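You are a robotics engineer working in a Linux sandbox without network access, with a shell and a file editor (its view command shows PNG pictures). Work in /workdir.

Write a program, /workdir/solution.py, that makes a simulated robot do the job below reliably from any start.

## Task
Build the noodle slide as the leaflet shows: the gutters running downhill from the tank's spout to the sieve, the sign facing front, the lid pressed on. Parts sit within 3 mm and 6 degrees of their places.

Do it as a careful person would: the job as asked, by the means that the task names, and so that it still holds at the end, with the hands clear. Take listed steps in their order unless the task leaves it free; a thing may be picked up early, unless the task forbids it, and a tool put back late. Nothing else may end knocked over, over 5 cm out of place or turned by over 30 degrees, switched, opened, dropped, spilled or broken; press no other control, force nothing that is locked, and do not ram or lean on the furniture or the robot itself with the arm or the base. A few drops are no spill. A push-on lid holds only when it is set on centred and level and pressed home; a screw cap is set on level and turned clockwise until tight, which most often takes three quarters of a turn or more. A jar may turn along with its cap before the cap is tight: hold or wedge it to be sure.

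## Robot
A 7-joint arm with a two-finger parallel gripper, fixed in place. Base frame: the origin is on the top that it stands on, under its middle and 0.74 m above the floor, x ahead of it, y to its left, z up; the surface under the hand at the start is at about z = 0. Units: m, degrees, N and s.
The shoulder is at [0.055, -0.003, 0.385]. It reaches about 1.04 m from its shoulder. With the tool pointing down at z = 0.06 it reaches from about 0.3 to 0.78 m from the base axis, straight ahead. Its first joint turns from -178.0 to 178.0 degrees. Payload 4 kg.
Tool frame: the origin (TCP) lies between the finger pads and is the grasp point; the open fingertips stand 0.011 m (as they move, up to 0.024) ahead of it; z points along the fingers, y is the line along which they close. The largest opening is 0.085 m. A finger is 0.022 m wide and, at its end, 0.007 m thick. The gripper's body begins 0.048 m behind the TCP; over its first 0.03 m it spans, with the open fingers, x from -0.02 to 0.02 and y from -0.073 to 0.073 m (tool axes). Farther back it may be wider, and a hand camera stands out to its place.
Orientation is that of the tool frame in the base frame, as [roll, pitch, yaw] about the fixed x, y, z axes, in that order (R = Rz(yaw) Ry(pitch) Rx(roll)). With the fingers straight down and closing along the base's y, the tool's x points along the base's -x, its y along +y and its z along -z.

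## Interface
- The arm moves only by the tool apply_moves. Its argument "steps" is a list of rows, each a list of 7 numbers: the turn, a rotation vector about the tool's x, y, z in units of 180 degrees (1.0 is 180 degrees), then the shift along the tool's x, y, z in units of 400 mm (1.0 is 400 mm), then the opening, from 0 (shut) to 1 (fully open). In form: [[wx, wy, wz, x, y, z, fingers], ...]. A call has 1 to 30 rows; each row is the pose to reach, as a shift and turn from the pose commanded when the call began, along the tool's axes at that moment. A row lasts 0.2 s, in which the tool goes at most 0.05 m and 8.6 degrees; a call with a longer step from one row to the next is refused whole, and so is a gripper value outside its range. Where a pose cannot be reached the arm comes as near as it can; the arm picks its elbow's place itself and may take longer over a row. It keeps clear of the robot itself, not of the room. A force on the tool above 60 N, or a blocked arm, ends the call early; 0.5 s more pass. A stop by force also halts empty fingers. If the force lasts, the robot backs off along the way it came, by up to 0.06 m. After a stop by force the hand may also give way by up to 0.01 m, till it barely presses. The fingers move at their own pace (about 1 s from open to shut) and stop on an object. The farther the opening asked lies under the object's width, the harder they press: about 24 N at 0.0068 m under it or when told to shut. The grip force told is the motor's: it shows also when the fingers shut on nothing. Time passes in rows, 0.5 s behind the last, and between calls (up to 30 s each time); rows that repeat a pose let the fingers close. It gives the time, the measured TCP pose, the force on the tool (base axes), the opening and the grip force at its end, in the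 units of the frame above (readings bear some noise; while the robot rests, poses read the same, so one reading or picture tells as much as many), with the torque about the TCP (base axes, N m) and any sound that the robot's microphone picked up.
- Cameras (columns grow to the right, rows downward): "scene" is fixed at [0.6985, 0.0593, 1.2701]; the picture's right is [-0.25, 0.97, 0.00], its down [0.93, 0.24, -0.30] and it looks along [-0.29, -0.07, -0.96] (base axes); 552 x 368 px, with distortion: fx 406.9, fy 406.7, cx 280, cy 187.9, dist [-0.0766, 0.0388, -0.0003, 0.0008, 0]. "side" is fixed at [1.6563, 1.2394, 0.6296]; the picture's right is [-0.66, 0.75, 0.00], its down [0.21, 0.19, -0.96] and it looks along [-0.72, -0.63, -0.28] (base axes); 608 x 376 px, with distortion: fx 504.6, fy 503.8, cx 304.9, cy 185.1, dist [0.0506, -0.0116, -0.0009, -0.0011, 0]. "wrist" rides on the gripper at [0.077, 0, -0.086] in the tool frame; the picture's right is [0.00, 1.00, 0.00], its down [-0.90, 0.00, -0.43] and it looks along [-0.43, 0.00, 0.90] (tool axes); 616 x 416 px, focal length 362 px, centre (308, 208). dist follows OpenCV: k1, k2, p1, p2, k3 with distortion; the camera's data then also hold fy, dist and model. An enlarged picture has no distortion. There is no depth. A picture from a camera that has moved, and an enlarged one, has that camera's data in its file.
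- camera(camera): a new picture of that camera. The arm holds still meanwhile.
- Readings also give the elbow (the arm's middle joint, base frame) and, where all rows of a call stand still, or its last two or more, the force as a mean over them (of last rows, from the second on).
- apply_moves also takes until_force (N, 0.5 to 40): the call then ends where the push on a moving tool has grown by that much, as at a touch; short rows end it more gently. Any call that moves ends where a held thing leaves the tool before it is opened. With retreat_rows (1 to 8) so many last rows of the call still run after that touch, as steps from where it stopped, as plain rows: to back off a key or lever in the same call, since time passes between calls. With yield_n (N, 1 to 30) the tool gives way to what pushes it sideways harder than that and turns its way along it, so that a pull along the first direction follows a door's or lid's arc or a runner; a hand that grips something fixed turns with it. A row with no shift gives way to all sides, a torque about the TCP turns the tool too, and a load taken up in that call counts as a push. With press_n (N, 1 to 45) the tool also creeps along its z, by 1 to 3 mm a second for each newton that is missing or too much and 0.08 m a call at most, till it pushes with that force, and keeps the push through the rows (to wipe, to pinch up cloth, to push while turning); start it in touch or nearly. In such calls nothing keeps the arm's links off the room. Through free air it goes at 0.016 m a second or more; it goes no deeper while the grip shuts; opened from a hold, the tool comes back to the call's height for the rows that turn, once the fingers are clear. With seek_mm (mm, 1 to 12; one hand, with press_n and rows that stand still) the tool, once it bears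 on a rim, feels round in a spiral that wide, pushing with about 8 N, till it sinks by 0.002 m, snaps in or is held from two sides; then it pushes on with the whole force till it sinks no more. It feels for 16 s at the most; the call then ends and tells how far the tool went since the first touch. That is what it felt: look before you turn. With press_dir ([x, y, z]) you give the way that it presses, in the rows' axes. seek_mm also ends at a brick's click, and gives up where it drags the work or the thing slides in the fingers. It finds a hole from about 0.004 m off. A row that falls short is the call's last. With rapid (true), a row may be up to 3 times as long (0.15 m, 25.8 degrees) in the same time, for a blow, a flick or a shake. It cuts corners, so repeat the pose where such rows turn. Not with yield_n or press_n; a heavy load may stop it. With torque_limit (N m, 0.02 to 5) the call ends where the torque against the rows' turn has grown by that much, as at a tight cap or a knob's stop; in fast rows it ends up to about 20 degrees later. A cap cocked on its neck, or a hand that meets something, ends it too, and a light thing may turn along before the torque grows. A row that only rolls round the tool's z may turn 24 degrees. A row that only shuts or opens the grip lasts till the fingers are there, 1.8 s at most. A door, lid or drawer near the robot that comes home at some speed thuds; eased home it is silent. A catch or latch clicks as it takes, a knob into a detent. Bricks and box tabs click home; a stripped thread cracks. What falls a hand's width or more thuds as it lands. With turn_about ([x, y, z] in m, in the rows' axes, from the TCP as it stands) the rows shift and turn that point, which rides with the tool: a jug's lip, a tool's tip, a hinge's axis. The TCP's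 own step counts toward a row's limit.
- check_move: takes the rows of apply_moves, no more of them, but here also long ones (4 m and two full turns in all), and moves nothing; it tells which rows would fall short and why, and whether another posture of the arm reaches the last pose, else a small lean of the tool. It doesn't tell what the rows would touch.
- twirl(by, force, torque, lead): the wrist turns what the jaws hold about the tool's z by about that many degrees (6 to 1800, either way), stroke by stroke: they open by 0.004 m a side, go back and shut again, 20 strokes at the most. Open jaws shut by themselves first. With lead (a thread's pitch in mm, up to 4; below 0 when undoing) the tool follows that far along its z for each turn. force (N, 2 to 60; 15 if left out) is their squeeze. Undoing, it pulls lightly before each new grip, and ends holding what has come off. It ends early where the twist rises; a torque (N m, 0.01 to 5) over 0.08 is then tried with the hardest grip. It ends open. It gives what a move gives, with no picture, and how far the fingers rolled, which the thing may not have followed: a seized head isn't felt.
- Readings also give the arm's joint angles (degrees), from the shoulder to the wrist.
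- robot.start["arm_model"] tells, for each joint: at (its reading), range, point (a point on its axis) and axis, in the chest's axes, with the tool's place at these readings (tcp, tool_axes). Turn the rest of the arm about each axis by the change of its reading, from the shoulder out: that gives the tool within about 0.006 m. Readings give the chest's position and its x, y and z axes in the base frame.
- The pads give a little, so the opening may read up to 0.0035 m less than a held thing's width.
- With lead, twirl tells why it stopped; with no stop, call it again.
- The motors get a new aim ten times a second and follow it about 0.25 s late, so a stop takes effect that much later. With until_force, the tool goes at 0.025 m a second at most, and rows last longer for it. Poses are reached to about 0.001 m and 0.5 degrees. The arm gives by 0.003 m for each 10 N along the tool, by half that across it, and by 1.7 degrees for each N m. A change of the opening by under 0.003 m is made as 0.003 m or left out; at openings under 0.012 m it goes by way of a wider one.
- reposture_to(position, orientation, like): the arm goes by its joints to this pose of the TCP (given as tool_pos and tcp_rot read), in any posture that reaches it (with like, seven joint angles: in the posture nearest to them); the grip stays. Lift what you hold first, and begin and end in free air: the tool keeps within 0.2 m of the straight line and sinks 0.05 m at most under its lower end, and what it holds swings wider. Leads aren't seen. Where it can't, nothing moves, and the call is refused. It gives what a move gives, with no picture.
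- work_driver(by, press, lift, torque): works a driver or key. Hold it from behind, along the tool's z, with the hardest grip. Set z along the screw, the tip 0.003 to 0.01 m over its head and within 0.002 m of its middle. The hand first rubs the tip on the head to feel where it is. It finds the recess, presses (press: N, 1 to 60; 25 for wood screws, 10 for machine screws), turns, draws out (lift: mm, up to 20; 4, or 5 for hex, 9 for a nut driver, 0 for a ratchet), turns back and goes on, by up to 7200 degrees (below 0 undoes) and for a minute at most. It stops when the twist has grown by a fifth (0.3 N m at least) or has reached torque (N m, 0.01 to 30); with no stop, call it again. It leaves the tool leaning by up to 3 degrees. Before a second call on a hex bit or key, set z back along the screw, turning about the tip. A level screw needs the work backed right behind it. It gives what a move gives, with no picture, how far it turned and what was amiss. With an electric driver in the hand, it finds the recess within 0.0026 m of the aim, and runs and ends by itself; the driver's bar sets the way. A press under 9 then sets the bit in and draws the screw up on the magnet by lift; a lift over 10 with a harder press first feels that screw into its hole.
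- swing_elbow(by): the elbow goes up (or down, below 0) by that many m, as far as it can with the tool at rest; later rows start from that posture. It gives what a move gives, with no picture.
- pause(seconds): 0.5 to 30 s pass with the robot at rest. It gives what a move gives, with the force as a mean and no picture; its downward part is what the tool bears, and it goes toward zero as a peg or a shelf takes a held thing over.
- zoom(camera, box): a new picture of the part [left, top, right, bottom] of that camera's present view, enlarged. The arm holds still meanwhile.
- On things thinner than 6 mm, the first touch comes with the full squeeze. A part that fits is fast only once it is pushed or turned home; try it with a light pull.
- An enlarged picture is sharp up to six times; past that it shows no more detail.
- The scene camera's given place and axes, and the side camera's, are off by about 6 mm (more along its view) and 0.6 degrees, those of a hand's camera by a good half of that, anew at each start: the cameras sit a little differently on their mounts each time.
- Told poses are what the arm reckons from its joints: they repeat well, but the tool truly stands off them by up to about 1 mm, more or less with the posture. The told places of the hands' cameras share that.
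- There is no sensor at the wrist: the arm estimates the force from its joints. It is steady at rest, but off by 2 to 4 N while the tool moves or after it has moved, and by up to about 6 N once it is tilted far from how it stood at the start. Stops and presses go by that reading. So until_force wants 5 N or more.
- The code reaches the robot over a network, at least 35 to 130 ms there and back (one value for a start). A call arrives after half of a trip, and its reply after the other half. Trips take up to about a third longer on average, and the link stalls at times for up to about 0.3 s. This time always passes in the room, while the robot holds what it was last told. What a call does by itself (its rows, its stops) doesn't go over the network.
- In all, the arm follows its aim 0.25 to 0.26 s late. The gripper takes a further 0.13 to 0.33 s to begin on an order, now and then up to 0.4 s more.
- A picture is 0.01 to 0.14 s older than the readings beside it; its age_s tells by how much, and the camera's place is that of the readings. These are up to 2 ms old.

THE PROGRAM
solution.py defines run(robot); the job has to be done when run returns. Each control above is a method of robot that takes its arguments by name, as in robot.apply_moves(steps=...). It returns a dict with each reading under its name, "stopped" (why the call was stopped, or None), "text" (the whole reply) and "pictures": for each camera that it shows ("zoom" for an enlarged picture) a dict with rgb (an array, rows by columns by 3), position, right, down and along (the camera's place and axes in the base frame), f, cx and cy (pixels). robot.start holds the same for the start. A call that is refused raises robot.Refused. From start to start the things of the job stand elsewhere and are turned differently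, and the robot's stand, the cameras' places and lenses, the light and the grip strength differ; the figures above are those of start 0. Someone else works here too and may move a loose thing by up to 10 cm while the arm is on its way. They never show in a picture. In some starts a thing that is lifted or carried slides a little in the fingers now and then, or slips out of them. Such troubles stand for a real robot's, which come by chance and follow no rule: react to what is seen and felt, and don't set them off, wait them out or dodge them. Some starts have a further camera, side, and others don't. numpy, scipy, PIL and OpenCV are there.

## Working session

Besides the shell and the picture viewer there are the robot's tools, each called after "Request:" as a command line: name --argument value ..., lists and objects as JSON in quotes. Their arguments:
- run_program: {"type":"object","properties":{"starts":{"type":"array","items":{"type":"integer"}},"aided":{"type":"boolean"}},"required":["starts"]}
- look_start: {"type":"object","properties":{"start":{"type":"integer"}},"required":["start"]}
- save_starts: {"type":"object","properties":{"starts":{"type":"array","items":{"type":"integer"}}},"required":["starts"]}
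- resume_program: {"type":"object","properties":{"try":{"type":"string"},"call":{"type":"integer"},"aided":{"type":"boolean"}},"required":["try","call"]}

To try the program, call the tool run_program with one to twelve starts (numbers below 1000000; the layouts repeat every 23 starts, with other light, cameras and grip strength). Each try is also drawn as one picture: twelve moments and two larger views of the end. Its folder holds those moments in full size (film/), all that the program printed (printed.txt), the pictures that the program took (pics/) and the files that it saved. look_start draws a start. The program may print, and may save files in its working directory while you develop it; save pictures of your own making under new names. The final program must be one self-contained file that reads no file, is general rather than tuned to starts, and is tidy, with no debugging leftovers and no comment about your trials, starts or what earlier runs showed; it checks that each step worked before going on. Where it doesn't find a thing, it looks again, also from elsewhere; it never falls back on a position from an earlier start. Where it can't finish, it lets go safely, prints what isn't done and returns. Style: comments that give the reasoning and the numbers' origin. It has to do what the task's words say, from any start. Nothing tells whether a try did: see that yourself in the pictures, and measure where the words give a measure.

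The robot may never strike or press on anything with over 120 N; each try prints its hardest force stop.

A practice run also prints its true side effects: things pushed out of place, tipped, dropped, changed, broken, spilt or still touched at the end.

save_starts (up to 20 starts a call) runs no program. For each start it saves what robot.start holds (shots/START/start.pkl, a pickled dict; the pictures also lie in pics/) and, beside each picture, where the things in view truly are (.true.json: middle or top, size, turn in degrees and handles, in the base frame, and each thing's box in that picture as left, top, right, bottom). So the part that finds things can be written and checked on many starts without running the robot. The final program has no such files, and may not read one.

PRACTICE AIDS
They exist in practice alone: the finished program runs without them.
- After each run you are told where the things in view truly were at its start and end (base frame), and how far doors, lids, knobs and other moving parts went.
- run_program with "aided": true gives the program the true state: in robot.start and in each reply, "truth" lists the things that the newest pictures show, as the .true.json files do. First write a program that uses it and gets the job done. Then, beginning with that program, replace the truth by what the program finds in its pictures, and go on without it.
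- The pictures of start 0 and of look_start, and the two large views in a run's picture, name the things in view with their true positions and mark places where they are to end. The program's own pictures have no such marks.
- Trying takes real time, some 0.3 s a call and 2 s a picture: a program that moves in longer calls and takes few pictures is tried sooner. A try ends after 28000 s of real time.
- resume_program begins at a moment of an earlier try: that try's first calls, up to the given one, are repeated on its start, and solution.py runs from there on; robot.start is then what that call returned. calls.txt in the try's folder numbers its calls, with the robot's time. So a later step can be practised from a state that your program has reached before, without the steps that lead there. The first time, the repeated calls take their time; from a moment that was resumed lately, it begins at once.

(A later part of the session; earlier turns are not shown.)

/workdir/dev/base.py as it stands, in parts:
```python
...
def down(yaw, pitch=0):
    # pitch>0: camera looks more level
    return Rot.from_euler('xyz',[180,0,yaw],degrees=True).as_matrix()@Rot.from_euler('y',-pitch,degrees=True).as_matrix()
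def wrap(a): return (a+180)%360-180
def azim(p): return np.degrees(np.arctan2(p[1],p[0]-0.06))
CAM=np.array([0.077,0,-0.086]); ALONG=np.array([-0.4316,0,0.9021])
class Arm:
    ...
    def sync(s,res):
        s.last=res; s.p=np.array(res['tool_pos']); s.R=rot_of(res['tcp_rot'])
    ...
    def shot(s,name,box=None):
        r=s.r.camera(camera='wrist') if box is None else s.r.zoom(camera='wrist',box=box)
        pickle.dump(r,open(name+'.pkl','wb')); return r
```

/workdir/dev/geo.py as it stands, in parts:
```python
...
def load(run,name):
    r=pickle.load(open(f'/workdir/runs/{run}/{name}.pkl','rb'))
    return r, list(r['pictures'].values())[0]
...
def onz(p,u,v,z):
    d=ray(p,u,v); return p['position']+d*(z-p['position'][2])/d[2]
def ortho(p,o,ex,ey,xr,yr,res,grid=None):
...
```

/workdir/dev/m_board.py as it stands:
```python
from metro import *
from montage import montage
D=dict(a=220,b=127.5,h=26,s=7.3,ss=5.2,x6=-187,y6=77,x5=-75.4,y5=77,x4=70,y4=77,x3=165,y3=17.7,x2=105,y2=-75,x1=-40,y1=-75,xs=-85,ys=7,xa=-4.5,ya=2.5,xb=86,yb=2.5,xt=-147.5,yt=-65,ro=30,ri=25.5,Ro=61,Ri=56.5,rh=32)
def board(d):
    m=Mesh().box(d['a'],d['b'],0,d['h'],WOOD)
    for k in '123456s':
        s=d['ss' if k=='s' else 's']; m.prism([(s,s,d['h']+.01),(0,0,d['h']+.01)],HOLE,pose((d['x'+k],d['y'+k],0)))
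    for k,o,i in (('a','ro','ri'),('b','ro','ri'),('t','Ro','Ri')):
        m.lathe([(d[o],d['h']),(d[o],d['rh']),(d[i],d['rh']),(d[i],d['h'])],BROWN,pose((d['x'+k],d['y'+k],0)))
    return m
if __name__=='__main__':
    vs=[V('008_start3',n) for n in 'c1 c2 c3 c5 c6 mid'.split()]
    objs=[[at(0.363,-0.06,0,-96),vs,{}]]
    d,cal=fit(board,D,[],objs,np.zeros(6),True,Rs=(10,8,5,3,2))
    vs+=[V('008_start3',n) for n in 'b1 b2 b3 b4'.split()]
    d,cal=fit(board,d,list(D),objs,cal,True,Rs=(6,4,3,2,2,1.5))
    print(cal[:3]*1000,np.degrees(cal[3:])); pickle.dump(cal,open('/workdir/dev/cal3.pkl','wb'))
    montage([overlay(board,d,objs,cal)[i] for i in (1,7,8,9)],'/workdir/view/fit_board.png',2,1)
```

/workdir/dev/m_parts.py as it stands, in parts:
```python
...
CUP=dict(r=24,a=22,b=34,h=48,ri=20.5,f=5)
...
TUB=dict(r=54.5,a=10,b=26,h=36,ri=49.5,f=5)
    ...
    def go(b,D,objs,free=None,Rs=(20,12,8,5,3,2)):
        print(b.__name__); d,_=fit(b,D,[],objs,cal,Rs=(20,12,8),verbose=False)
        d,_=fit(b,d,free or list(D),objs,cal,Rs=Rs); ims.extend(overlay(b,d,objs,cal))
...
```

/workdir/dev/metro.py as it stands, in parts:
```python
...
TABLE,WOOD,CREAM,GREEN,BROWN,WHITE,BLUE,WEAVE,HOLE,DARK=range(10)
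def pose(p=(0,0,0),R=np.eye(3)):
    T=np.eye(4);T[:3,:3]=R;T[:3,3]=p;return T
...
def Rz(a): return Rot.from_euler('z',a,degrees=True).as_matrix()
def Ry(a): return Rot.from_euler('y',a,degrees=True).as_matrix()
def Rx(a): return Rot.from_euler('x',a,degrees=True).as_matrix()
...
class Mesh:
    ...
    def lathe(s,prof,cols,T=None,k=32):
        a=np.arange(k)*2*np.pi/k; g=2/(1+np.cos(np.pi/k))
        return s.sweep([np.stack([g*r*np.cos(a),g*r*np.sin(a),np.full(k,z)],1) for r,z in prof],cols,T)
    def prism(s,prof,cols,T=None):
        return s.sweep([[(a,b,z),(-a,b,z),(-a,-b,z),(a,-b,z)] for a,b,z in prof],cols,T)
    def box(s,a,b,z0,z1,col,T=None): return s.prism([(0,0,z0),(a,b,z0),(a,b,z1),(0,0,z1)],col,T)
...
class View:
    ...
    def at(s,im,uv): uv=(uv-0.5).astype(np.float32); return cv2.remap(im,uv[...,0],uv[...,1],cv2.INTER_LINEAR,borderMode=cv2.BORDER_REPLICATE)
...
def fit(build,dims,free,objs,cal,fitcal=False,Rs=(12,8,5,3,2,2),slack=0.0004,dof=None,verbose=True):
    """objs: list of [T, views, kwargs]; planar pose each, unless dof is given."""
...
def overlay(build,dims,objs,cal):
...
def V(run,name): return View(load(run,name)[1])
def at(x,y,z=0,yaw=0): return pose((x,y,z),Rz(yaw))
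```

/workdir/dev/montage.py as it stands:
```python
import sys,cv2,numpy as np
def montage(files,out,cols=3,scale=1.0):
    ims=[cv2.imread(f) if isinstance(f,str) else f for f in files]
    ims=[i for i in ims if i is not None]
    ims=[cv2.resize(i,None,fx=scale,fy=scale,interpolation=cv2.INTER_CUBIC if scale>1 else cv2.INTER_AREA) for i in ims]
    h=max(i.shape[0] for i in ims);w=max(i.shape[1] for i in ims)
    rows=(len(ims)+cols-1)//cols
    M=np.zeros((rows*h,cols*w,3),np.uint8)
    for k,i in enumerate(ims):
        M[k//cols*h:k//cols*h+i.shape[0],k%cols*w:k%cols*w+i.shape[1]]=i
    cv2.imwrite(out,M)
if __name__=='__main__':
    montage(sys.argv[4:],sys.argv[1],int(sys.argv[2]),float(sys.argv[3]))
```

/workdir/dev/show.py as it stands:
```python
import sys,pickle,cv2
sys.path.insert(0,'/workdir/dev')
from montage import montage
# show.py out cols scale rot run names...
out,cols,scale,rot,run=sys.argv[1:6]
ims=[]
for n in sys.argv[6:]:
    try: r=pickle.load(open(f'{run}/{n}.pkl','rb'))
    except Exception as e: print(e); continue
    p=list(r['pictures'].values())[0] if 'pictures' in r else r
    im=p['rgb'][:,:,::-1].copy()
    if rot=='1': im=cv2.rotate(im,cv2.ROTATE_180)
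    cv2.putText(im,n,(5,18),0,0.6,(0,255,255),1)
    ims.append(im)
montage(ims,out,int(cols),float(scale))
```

View /workdir/view/fit_parts.png

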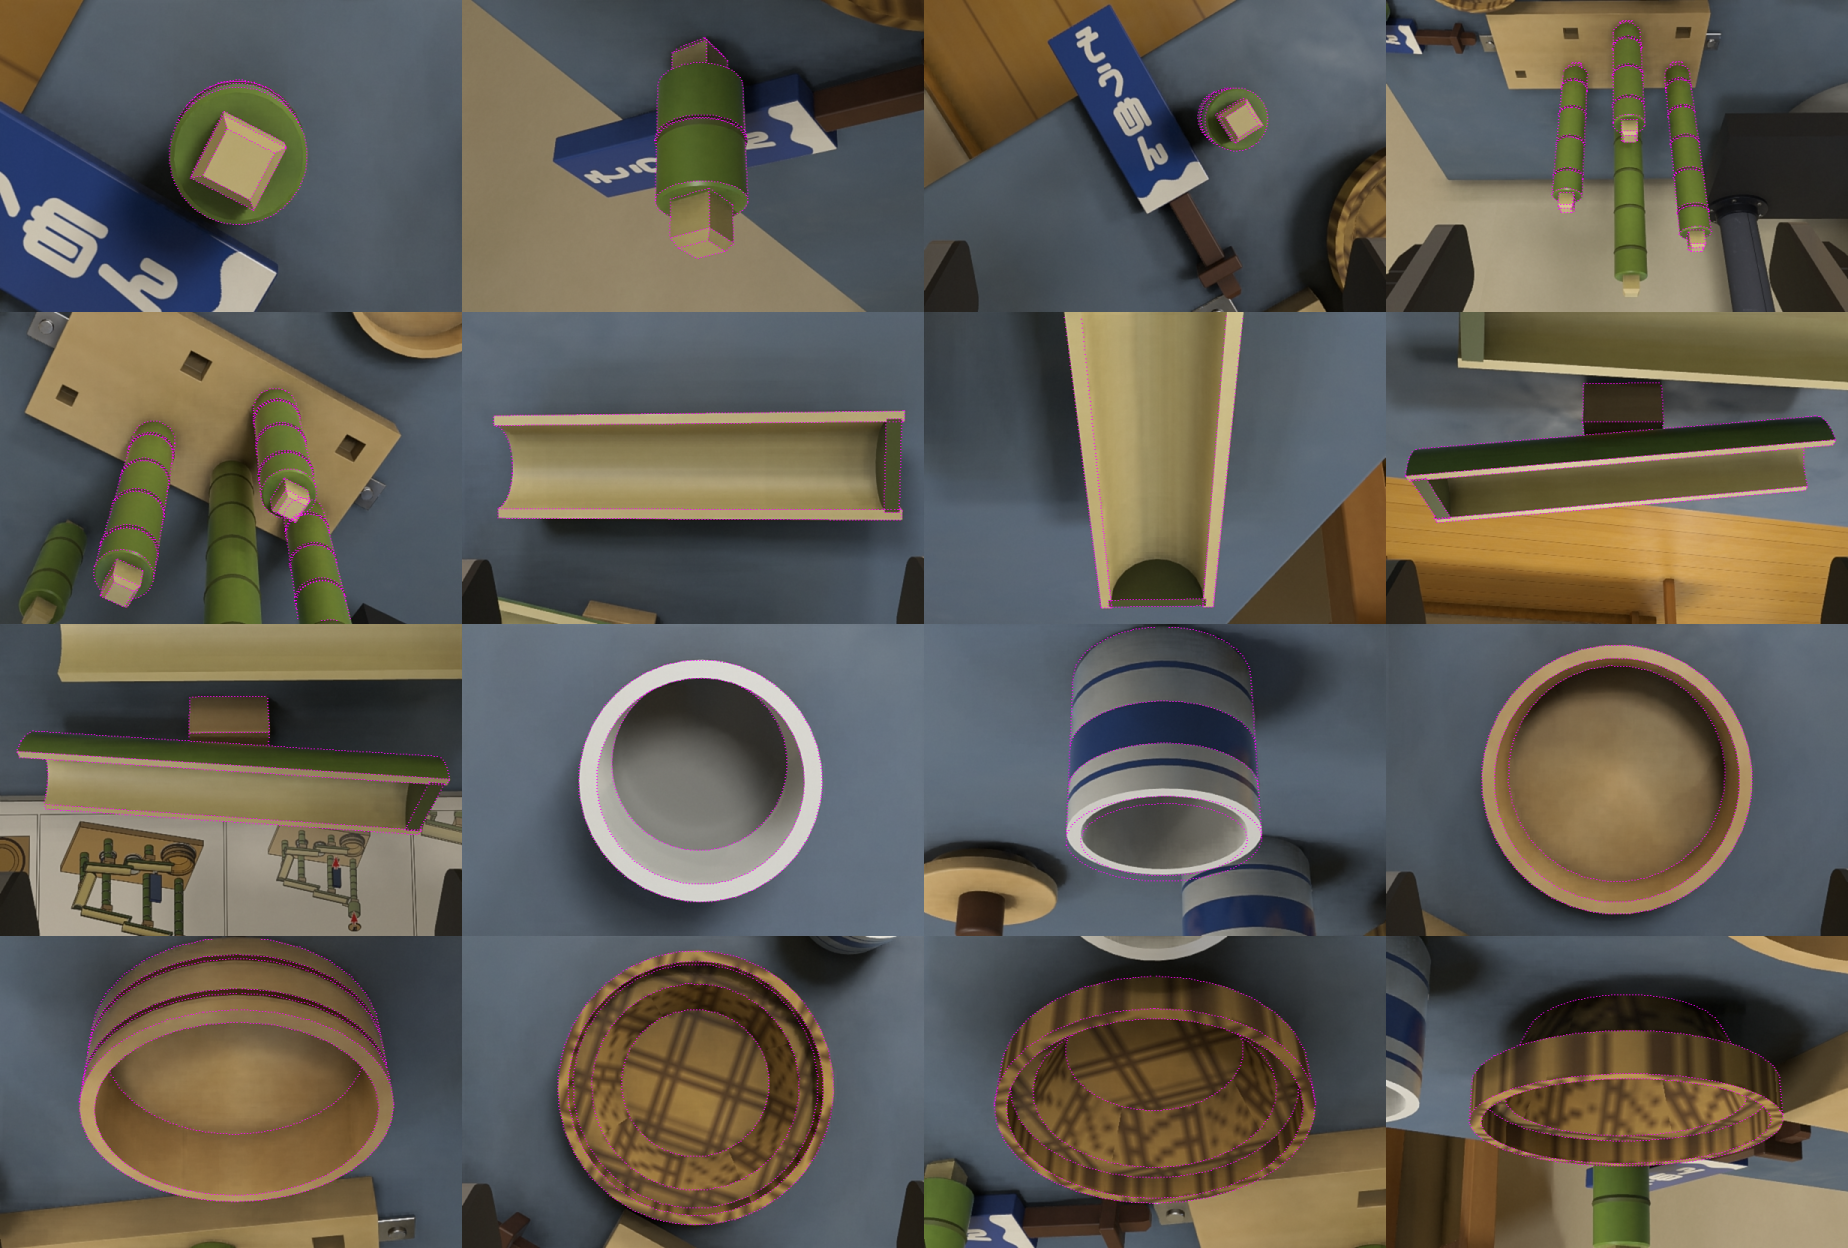

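```bash
cd /workdir; cat dev/base.py > solution.py; cat >> solution.py <<'E'
def run(robot):
    a=Arm(robot)
    def v(name,t,yaw,pitch,dist,w=None,safe=0.36):
        for k in range(2):
          try:
            R=down(yaw,pitch); p=np.array(t)-R@ALONG*dist-R@CAM
            az=azim(p); like=[az,30,0,85,0,65,wrap(yaw-az)]
            if a.p[2]<safe-0.02: a.go([a.p[0],a.p[1],safe])
            a.sync(robot.reposture_to(position=[float(p[0]),float(p[1]),float(max(safe,p[2]))],orientation=[float(x) for x in Rot.from_matrix(R).as_euler('xyz',degrees=True)],like=[float(x) for x in like]))
            if p[2]<safe: a.go(p,R)
            robot.pause(seconds=0.5)
            if w is None: a.shot(name)
            else:
                h=w/2*362/dist; a.shot(name,[308-h,208-h*416/616,308+h,208+h*416/616])
            return
          except robot.Refused as e: print(name,e)
    T=[0.222,-0.563,0.04]
    v('t1',T,-70,-20,0.28,0.2); v('t2',T,-30,25,0.28,0.2); v('t3',T,-10,35,0.26,0.2); v('t4',T,150,45,0.28,0.2); v('t5',T,180,40,0.28,0.2)
    v('mid',[0.36,0,0],0,-25,0.62)
    L=[0.503,0.4836,0.012]
    v('lid1',L,30,-20,0.25,0.10); v('lid2',L,-90,50,0.3,0.10); v('lid3',L,150,48,0.25,0.10)
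    v('cup3',[0.453,0.341,0.025],-80,50,0.28,0.12); v('tub3',[0.328,0.295,0.02],-40,45,0.3,0.16)
    S=[0.19,0.59,0.005]
    v('sign1',S,60,-20,0.30,0.28); v('sign2',S,180,35,0.27,0.2,safe=0.42); v('sign3',[0.186,0.53,0.008],20,10,0.25,0.1); v('sign4',[0.186,0.53,0.008],165,35,0.25,0.1,safe=0.42)
    v('back1',[0.0,0.3,0.05],45,10,0.55,safe=0.42); v('back2',[0.0,0.1,0.1],0,25,0.55,safe=0.42); v('back3',[0.0,-0.35,0.1],-20,15,0.55,safe=0.42)
E
cd dev; python3 - <<'E'
from m_parts import *
cal=pickle.load(open('cal3.pkl','rb')); run='008_start3'
for h in (45,46.5):
    d,_=fit(cup,dict(CUP,h=h),list(CUP),[[at(.453,.34),[V(run,n) for n in ('cup1','cup2')],{}]],cal,Rs=(10,8,5,3,2),dof=[0,1,2])
d,_=fit(tub,dict(TUB,h=34),list(TUB),[[at(.3275,.294),[V(run,n) for n in ('tub1','tub2')],{}]],cal,Rs=(10,8,5,3,2),dof=[0,1,2])
E
```

```text
rms 0.18 {'r': 24.68, 'a': 22.6, 'b': 34.46, 'h': 44.63, 'ri': 21.04, 'f': 1.49}
 view shifts mm [[-0.1, 0.2, -0.3], [0.1, -0.2, 0.3]]
 pose [453.002 339.938   0.708] [0. 0. 0.]
rms 0.19 {'r': 24.51, 'a': 22.6, 'b': 34.47, 'h': 46.69, 'ri': 20.88, 'f': 3.93}
 view shifts mm [[-0.1, 0.1, -0.2], [0.1, -0.1, 0.2]]
 pose [453.065 339.943   0.477] [0. 0. 0.]
rms 0.24 {'r': 54.96, 'a': 9.51, 'b': 25.46, 'h': 33.53, 'ri': 49.8, 'f': 2.61}
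 view shifts mm [[-0.0, 0.0, -0.1], [0.0, -0.0, 0.1]]
 pose [328.201 294.02    1.841] [0. 0. 0.]
```

Request:
run_program --starts '[3]'

```text
start 3: the program ran to its end; ended at 119 s after 72 calls; force stops 0; side effects: none; picture: runs/009_start3/film.png
truly, at the start (base frame, m): slide board middle [0.363, -0.06, 0.016], turned -96.0 degrees; one ring bamboo pole middle [0.231, 0.588, 0.038], turned -88.0 degrees; two ring bamboo pole middle [0.034, 0.409, 0.058], turned 174.0 degrees; three ring bamboo pole middle [0.2, 0.33, 0.085], turned 90.0 degrees; four ring bamboo pole middle [0.14, 0.39, 0.105], turned 90.0 degrees; five ring bamboo pole middle [0.14, 0.27, 0.125], turned 90.0 degrees; six ring bamboo pole middle [0.14, 0.33, 0.145], turned 90.0 degrees; bamboo gutter middle [0.488, -0.416, 0.024], turned 105.0 degrees; bamboo gutter middle [0.39, -0.401, 0.024], turned 93.0 degrees; bamboo gutter middle [0.314, -0.426, 0.024], turned 94.0 degrees; bamboo gutter middle [0.231, -0.411, 0.024], turned 95.0 degrees; bamboo gutter middle [0.14, -0.385, 0.024], turned 90.0 degrees; wooden tub middle [0.328, 0.295, 0.018], turned 26.0 degrees; noodle sieve middle [0.294, 0.475, 0.018], turned 101.0 degrees; dipping cup middle [0.453, 0.341, 0.024], turned 137.0 degrees; dipping cup middle [0.4, 0.456, 0.024], turned -7.0 degrees
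truly, at the end (base frame, m): slide board middle [0.363, -0.06, 0.016], turned -96.0 degrees; one ring bamboo pole middle [0.231, 0.588, 0.038], turned -88.0 degrees; two ring bamboo pole middle [0.034, 0.409, 0.058], turned 174.0 degrees; three ring bamboo pole middle [0.2, 0.33, 0.085], turned 90.0 degrees; four ring bamboo pole middle [0.14, 0.39, 0.105], turned 90.0 degrees; five ring bamboo pole middle [0.14, 0.27, 0.125], turned 90.0 degrees; six ring bamboo pole middle [0.14, 0.33, 0.145], turned 90.0 degrees; bamboo gutter middle [0.488, -0.416, 0.024], turned 105.0 degrees; bamboo gutter middle [0.39, -0.401, 0.024], turned 93.0 degrees; bamboo gutter middle [0.314, -0.426, 0.024], turned 94.0 degrees; bamboo gutter middle [0.231, -0.411, 0.024], turned 95.0 degrees; bamboo gutter middle [0.14, -0.385, 0.024], turned 90.0 degrees; wooden tub middle [0.328, 0.295, 0.018], turned 26.0 degrees; noodle sieve middle [0.294, 0.475, 0.018], turned 101.0 degrees; dipping cup middle [0.453, 0.341, 0.024], turned 137.0 degrees; dipping cup middle [0.4, 0.456, 0.024], turned -7.0 degrees
t2 it found no way there; nothing moved
t2 it found no way there; nothing moved
t3 it found no way there; nothing moved
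t3 it found no way there; nothing moved
stopped time: 19.9
tool_pos: [0.0938, -0.4929, 0.1749]
tcp_rot: [-178.0, 44.4, 152.1]
contact_force: [0.5, -1.7, 1.6]
moment: [0.25, 0.28, -0.06]
finger_gap: 0.0853
grip_force: 0.1
joint angles: [-126.6, 46.8, -21.4, 113.3, -64.9, 31.8, -36.9]
elbow: [-0.1271, -0.2412, 0.675]
joints allow a turn about the tool's z of: [140.0, -330.0]
the upper arm leant on something, up to 65 N
chest position: [0.0, -0.0, 0.3848]
chest axes: [[1.0, 0.0, -0.0003], [0.0, 1.0, 0.0], [0.0003, 0.0, 1.0]]
hardest press of base, trunk or arm so far: 61 N
stops so far: 1
stopped in row 6: the arm was blocked (upper arm on something outside); the commanded pose is now the measured one
stopped time: 26.7
tool_pos: [0.08, -0.5747, 0.2578]
tcp_rot: [-176.0, 39.1, -176.8]
contact_force: [-1.0, 1.5, 1.4]
moment: [-0.18, 0.19, -0.22]
finger_gap: 0.0853
grip_force: 0.1
joint angles: [-114.1, 50.6, -13.4, 70.7, -29.8, 71.0, -60.7]
elbow: [-0.077, -0.294, 0.6531]
joints allow a turn about the tool's z of: [130.0, -290.0]
the forearm leant on something, up to 59 N
chest position: [0.0, -0.0, 0.3848]
chest axes: [[1.0, 0.0, -0.0001], [0.0, 1.0, -0.0001], [0.0001, 0.0001, 1.0]]
hardest press of base, trunk or arm so far: 61 N
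stops so far: 2
stopped in row 5: the arm was blocked (forearm on something outside); the commanded pose is now the measured one
mid it found no way there; nothing moved
sign2 it found no way there; nothing moved
sign2 it found no way there; nothing moved
sign4 it found no way there; nothing moved
sign4 it found no way there; nothing moved
```

```bash
cd /workdir; python3 dev/show.py view/more.png 4 0.75 1 runs/009_start3 t1 t2 t3 t4 t5 lid1 lid2 lid3 cup3 tub3 sign2 sign3 sign4 back1 back2 back3
```

```text
[Errno 2] No such file or directory: 'runs/009_start3/t2.pkl'
[Errno 2] No such file or directory: 'runs/009_start3/t3.pkl'
[Errno 2] No such file or directory: 'runs/009_start3/sign2.pkl'
[Errno 2] No such file or directory: 'runs/009_start3/sign4.pkl'
```

View /workdir/view/more.png

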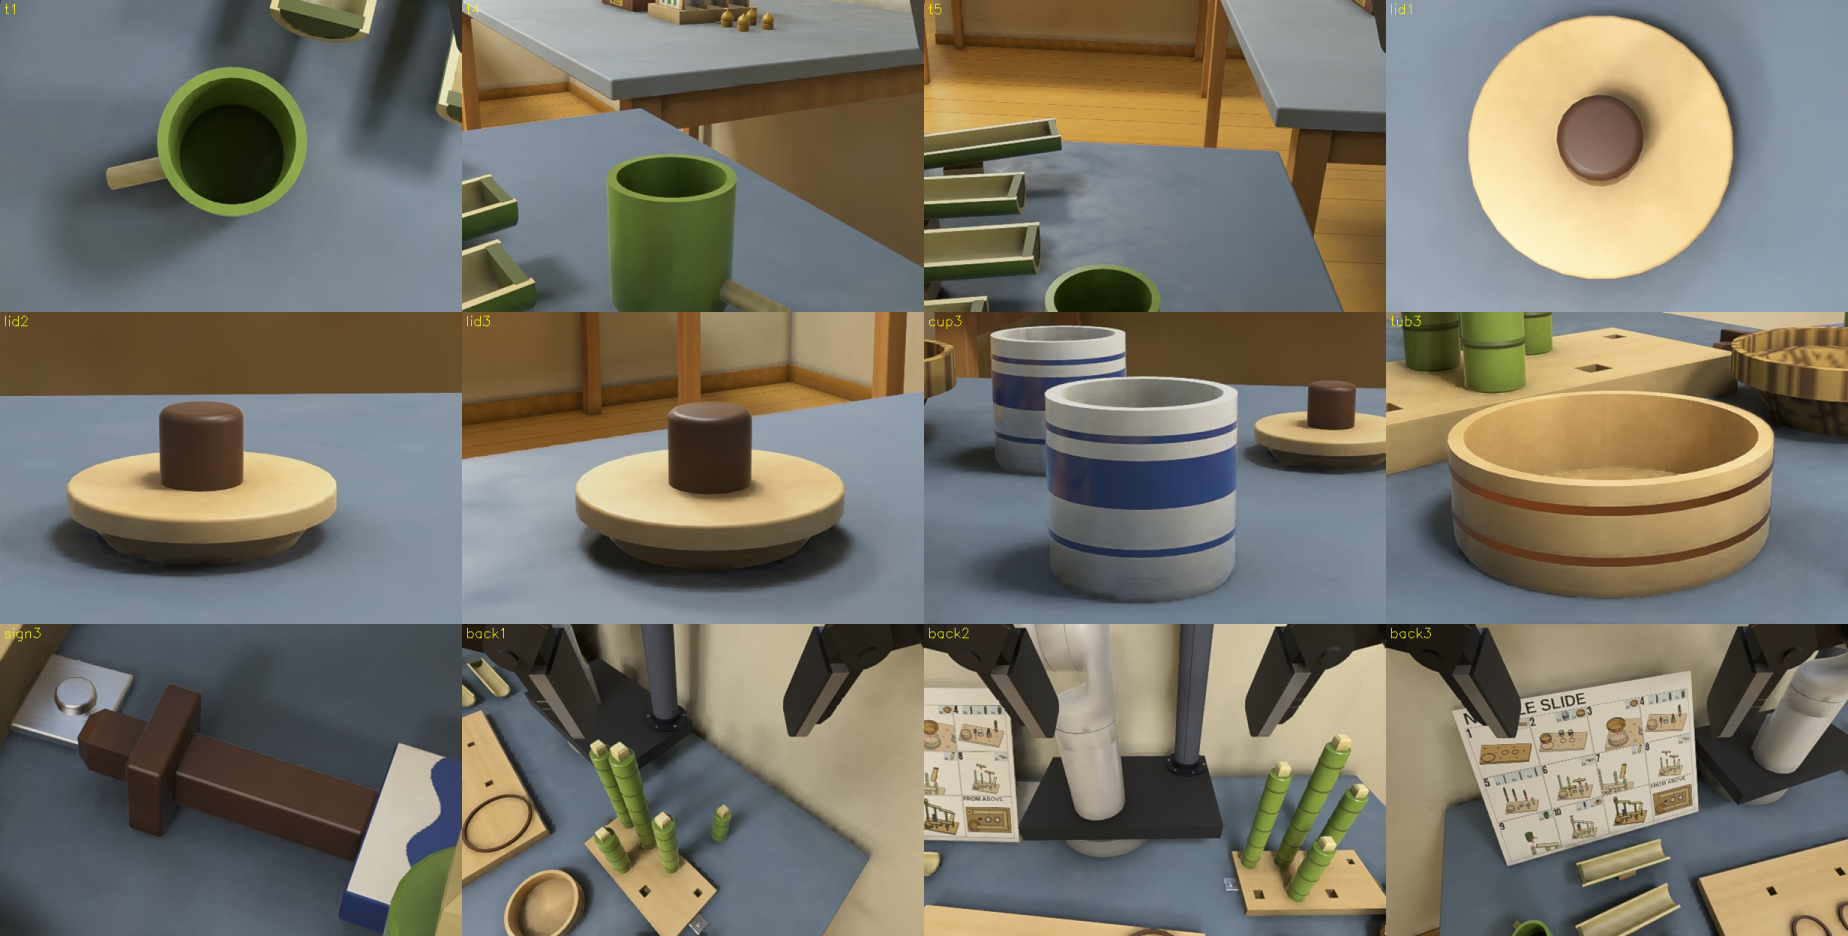

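```bash
cd /workdir/dev; cat > m_more.py <<'E'
from m_parts import *
def tank(d):
    r=d['r']
    m=Mesh().lathe([(0,d['z0']),(r,d['z0']),(r,d['h']),(d['ri'],d['h']),(d['ri'],d['f']),(0,d['f'])],[GREEN]*5).box(d['b'],d['b'],0,d['z0'],WOOD)
    return m.lathe([(0,-5),(d['rs'],-5),(d['rs'],d['ls']),(0,d['ls'])],[CREAM]*3,pose((29,0,d['zs']),Ry(90+d['sl'])),k=16)
TANK=dict(r=29,z0=18,h=78,ri=25,f=22,b=17,rs=5,ls=28,zs=32,sl=15)
def lid(d):
    return Mesh().lathe([(0,0),(d['p0'],0),(d['p1'],d['z1']),(d['p1'],d['z2']),(d['r'],d['z2']),(d['r'],d['z3']),(d['k'],d['z3']),(d['k'],d['h']-1.5),(d['k']-1.5,d['h']),(0,d['h'])],[WOOD]*6+[BROWN]*3)
LID=dict(p0=22,p1=24.7,z1=5,z2=8,r=29,z3=13,k=9,h=30)
def sign(d):
    m=Mesh().prism([(0,0,0),(d['c'],d['c'],0),(d['s'],d['s'],d['ch']),(d['s'],d['s'],d['z1'])],BROWN).box(d['ca'],d['cb'],d['z1'],d['z2'],BROWN)
    return m.box(d['sa'],d['sb'],d['z2'],d['z3'],BROWN).box(d['a'],d['b'],d['z3'],d['h'],BLUE)
SIGN=dict(c=3.5,s=5,ch=3,z1=15,ca=12,cb=12,z2=21,sa=5.5,sb=5.5,z3=60,a=20,b=6,h=170)
if __name__=='__main__':
    cal=pickle.load(open('cal3.pkl','rb')); a,b='008_start3','009_start3'; ims=[]
    def go(bd,D,objs,free=None,Rs=(20,12,8,5,3,2),dof=None,show=None,c=cal):
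        print(bd.__name__); d,_=fit(bd,D,[],objs,c,Rs=(30,20,12,8),verbose=False,dof=dof)
        d,_=fit(bd,d,free or list(D),objs,c,Rs=Rs,dof=dof); o=overlay(bd,d,objs,c); ims.extend([o[i] for i in show or range(len(o))]); return d
    go(tank,TANK,[[at(.223,-.562,0,-146),[V(b,n) for n in ('t1','t4','t5')]+[V(a,'t1')],{}]],show=(0,1))
    go(lid,LID,[[at(.503,.483),[V(b,n) for n in ('lid1','lid2','lid3')],{}]],show=(0,1),Rs=(25,20,12,8,5,3,2))
    go(cup,CUP,[[at(.453,.34),[V(a,n) for n in ('cup1','cup2')]+[V(b,'cup3')],{}]],show=(1,2))
    go(tub,TUB,[[at(.328,.294),[V(a,n) for n in ('tub1','tub2')]+[V(b,'tub3')],{}]],show=(2,))
    T=pose((0.1855,0.501,0.012),Rz(-3)@Rx(-92))
    go(sign,SIGN,[[T,[V(a,n) for n in ('sign1','one2','one1')]+[V(b,n) for n in ('sign1','sign3')],{}]],dof=[0,1,2,3,5],show=(0,1,4),Rs=(25,20,12,8,5,3,2))
    from geo import onz
    v=V('006_start1','t1'); 
    montage(ims,'/workdir/view/fit_more.png',4,0.75)
E
python3 m_more.py
```

```text
tank
rms 0.18 {'r': 27.98, 'z0': 22.54, 'h': 79.48, 'ri': 23.82, 'f': 24.87, 'b': 17.0, 'rs': 4.99, 'ls': 27.68, 'zs': 31.22, 'sl': 11.47}
 view shifts mm [[0.1, 0.1, -0.2], [-0.3, -0.0, 0.2], [0.1, -0.3, 0.2], [0.1, 0.2, -0.1]]
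 pose [ 222.918 -559.889    0.   ] [   0.       0.    -149.203]
lid
rms 0.18 {'p0': 21.18, 'p1': 25.83, 'z1': 6.8, 'z2': 6.78, 'r': 28.83, 'z3': 11.58, 'k': 8.85, 'h': 29.25}
 view shifts mm [[-0.3, -0.2, 0.3], [0.0, 0.3, 0.7], [0.2, -0.2, 0.4]]
 pose [499.868 479.906   0.   ] [0.    0.    1.745]
cup
rms 0.18 {'r': 24.45, 'a': 23.61, 'b': 35.48, 'h': 47.62, 'ri': 20.83, 'f': 4.98}
 view shifts mm [[-0.2, -0.1, -0.3], [0.1, 0.2, 0.4], [0.1, -0.0, 0.5]]
 pose [453.085 339.734   0.   ] [0.    0.    1.462]
tub
rms 0.18 {'r': 54.96, 'a': 11.27, 'b': 27.26, 'h': 35.33, 'ri': 49.8, 'f': 4.36}
 view shifts mm [[0.0, 0.1, -0.2], [0.0, 0.0, 0.1], [-0.0, -0.1, 0.0]]
 pose [328.229 294.094   0.   ] [0.   0.   0.38]
sign
rms 0.13 {'c': 3.21, 's': 5.01, 'ch': 2.95, 'z1': 21.82, 'ca': 11.89, 'cb': 8.15, 'z2': 23.61, 'sa': 5.79, 'sb': 5.47, 'z3': 65.37, 'a': 19.86, 'b': 5.51, 'h': 174.75}
 view shifts mm [[0.0, -0.1, -0.0], [0.1, 0.1, 0.1], [-0.1, 0.1, 0.1], [-0.0, 0.0, -0.1], [-0.0, -0.1, -0.0]]
 pose [186.442 496.355  12.299] [-92.863  -0.035  -0.753]
```

View /workdir/view/fit_more.png

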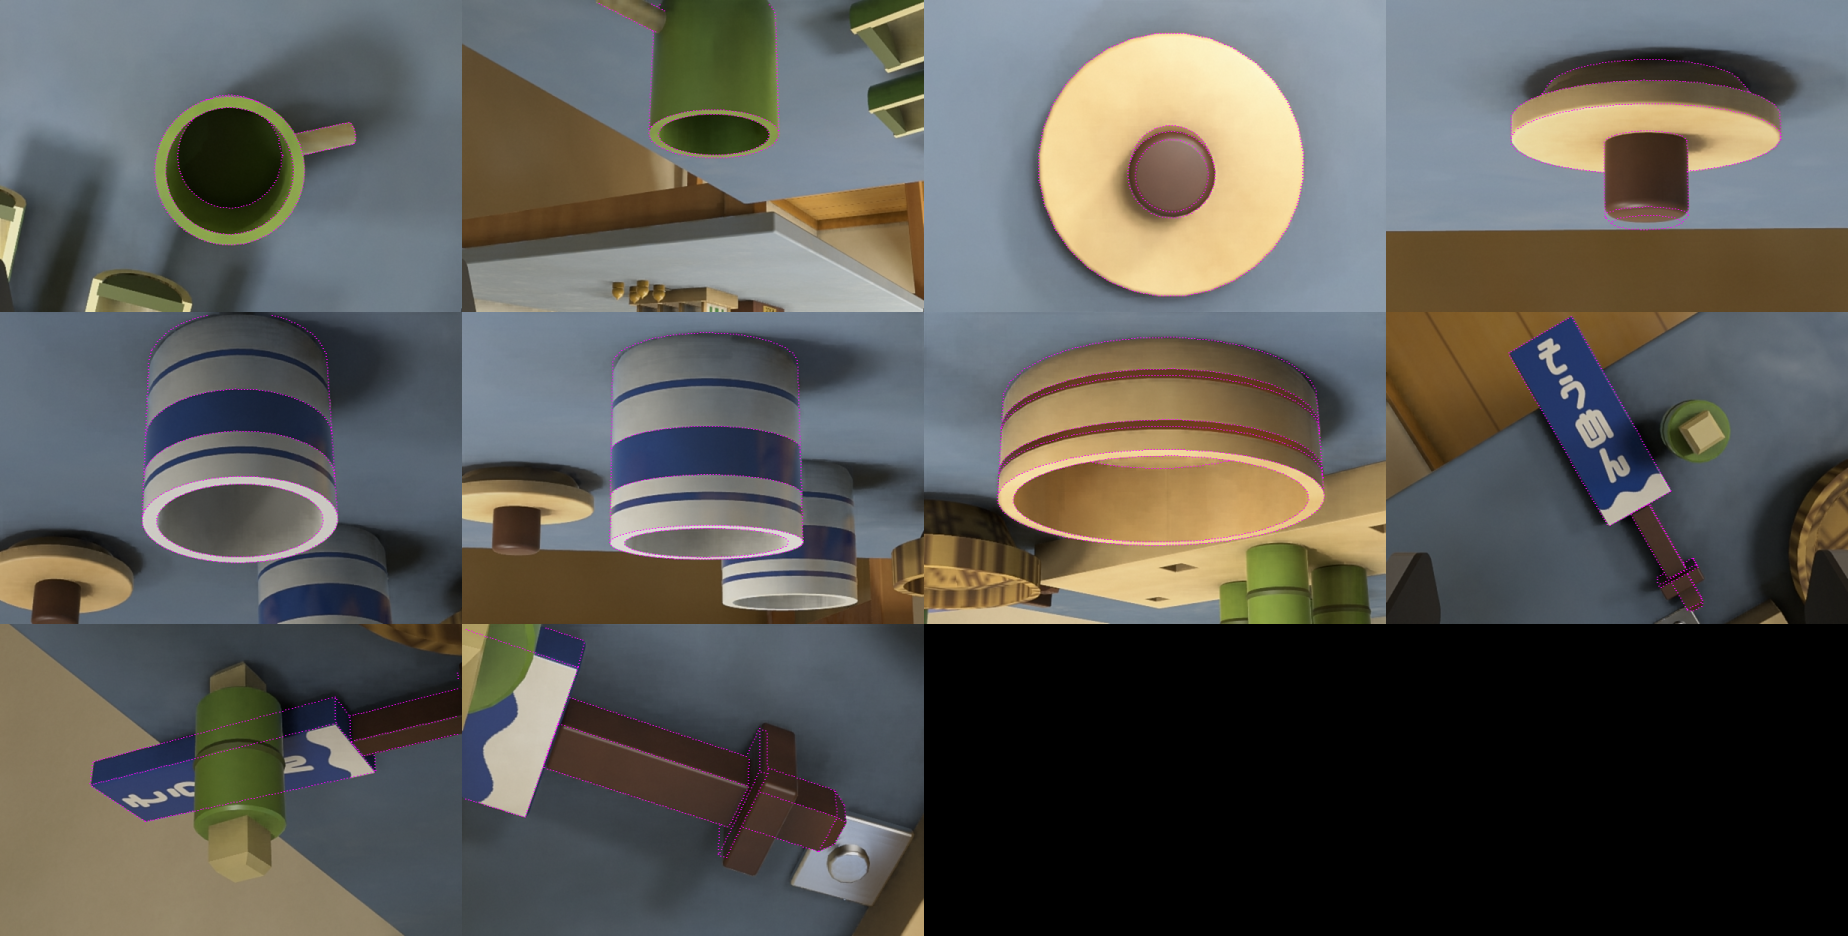

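```bash
cd /workdir/dev; cat > m_env.py <<'E'
from m_more import *
from geo import onz,ray,load
cal=pickle.load(open('cal3.pkl','rb')); a,b='008_start3','009_start3'; ims=[]
def go(bd,D,objs,free=None,Rs=(8,5,3,2),dof=None,show=None,c=cal,R0=(12,8)):
    print(bd.__name__); d,_=fit(bd,D,[],objs,c,Rs=R0,verbose=False,dof=dof)
    d,_=fit(bd,d,free or list(D),objs,c,Rs=Rs,dof=dof); o=overlay(bd,d,objs,c); ims.extend([o[i] for i in show or range(len(o))]); return d
T=pose((0.18644,0.49635,0.0123),Rz(-.75)@Rx(-92.86))
go(sign,dict(c=3.2,s=5,ch=3,z1=15,ca=12,cb=12,z2=22,sa=5.7,sb=5.5,z3=65,a=20,b=5.5,h=175),[[T,[V(a,n) for n in ('sign1','sieve2')]+[V(b,n) for n in ('sign1','sign3')],{}]],dof=[0,1,2,3,5],show=(1,3),R0=(4,3))
go(lid,dict(p0=21.2,p1=24,z1=5,z2=6.8,r=28.8,z3=11.6,k=8.85,h=27.3),[[at(.49987,.4799),[V(b,n) for n in ('lid1','lid2','lid3')],{}]],show=(1,),R0=(4,3))
v=V('006_start1','t1'); p=load('006_start1','t1')[1]; c=onz(p,616-188,416-78,0.0795); print(c)
best=None
go(tank,dict(r=28,z0=20,h=79.5,ri=23.8,f=24.8,b=17,rs=5,ls=27.7,zs=31.2,sl=11.5),[[at(c[0],c[1],0,90),[v],{}]],'z0 b zs sl'.split(),dof=[0,1,2,3,4,5],c=np.zeros(6),R0=(40,30,20,12,8),Rs=(12,8,5,3,2))
def rack(d):
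    m=Mesh().box(d['a'],d['b'],0,d['h'],WOOD)
    for x,y,s in ((d['x0'],-30,'s'),(d['x0']+120,-30,'s'),(d['x0']+180,30,'ss')):
        s=d[s]; m.prism([(s,s,d['h']+.01),(0,0,d['h']+.01)],HOLE,pose((x,y+d['y0'],0)))
    return m
go(rack,dict(a=110,b=50,h=22,x0=-90,y0=0,s=7.5,ss=5.5),[[at(.17,.36,0,90),[V(a,n) for n in ('rack1','rack2','tub2')]+[V(b,n) for n in ('back1','back2','tub3')],{}]],show=(1,),Rs=(12,8,5,3,2))
def stand(d):
    m=Mesh().box(d['a'],d['b'],d['z0'],d['z1'],DARK,pose((d['x'],d['y'],0)))
    m.lathe([(d['r'],d['z1']),(d['r'],900)],[DARK],pose((d['px'],d['py'],0)))
    return m
p=load(b,'back2')[1]
for z in (0.06,0.08,0.1): print(z,[onz(p,616-(x-924)/.75,416-(y-624)/.75,z)[:2] for x,y in ((1021,828),(1222,824),(1208,756),(1053,759),(1186,766))])
p=load(b,'back1')[1]
for z in (0.06,0.08,0.1): print(z,[onz(p,616-(x-462)/.75,416-(y-624)/.75,z)[:2] for x,y in ((692,730),(664,720))])
montage(ims,'/workdir/view/fit_env.png',3,0.8)
E
python3 m_env.py
```

```text
sign
rms 0.14 {'c': 3.21, 's': 5.01, 'ch': 2.95, 'z1': 15.28, 'ca': 11.77, 'cb': 11.5, 'z2': 22.74, 'sa': 5.78, 'sb': 5.47, 'z3': 65.38, 'a': 19.87, 'b': 5.45, 'h': 174.73}
 view shifts mm [[0.1, -0.0, 0.1], [0.0, 0.0, -0.0], [0.0, 0.1, -0.0], [-0.1, -0.1, -0.0]]
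 pose [186.395 496.396  12.261] [-92.729   0.002  -0.797]
lid
rms 0.18 {'p0': 21.18, 'p1': 25.12, 'z1': 5.76, 'z2': 6.78, 'r': 28.82, 'z3': 11.59, 'k': 8.85, 'h': 27.8}
 view shifts mm [[-0.3, -0.1, 0.3], [0.0, 0.3, 0.8], [0.3, -0.2, 0.3]]
 pose [499.835 479.972   0.   ] [0.    0.    1.804]
[ 0.389 -0.582  0.08 ]
tank
rms 0.14 {'z0': 20.43, 'b': 17.0, 'zs': 31.29, 'sl': 11.26}
 view shifts mm [[-0.0, -0.0, 0.0]]
 pose [ 381.601 -582.455    2.483] [-0.063  0.22  91.032]
rack
rms 0.1 {'a': 115.04, 'b': 55.05, 'h': 21.0, 'x0': -89.89, 'y0': 0.16, 's': 7.66, 'ss': 5.72}
 view shifts mm [[0.0, 0.1, -0.0], [0.0, 0.1, 0.1], [-0.1, -0.1, 0.1], [-0.2, -0.0, -0.1], [0.3, -0.0, -0.2], [-0.1, -0.0, 0.0]]
 pose [170.427 359.147   0.   ] [ 0.     0.    90.018]
0.06 [array([ 0.091, -0.151]), array([0.084, 0.225]), array([-0.142,  0.233]), array([-0.132, -0.156]), array([-0.1  ,  0.174])]
0.08 [array([ 0.109, -0.138]), array([0.101, 0.218]), array([-0.113,  0.226]), array([-0.103, -0.143]), array([-0.073,  0.17 ])]
0.1 [array([ 0.126, -0.125]), array([0.119, 0.212]), array([-0.084,  0.219]), array([-0.075, -0.129]), array([-0.046,  0.166])]
0.06 [array([-0.092,  0.206]), array([-0.069,  0.136])]
0.08 [array([-0.078,  0.221]), array([-0.056,  0.154])]
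0.1 [array([-0.063,  0.235]), array([-0.042,  0.172])]
```

View /workdir/view/fit_env.png

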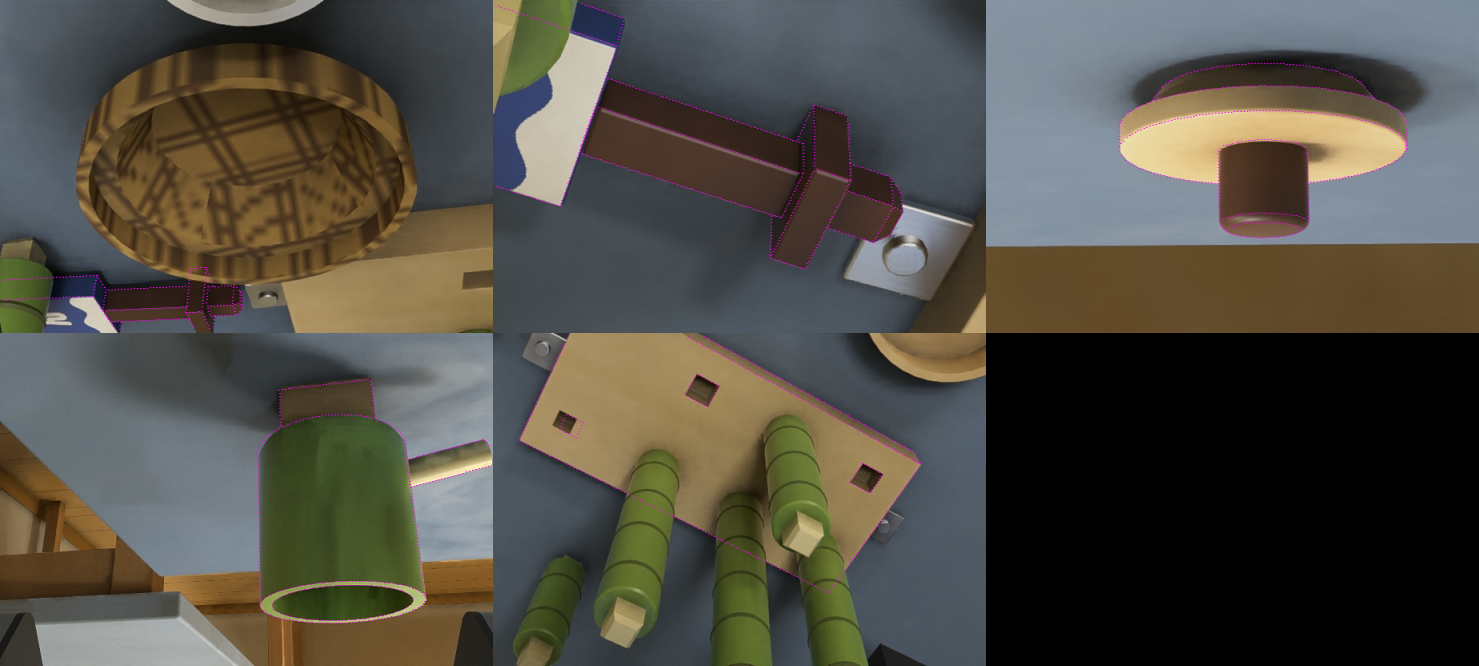

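```bash
cd /workdir; python3 - <<'E'
import sys; sys.path.insert(0,'dev')
from geo import *; from montage import montage
ims=[]
for s in range(12):
    p=pickle.load(open(f'shots/{s}/start.pkl','rb'))['pictures']['scene']
    ims.append(ortho(p,[0,0,0],[0,1,0],[-1,0,0],(-0.85,0.75),(-0.65,0.3),0.0026,0.1))
montage(ims,'view/orth.png',3,1)
for s in range(4):
    r,p=load(f'007_start{s}','right')
E
```

```text
(no output)
```

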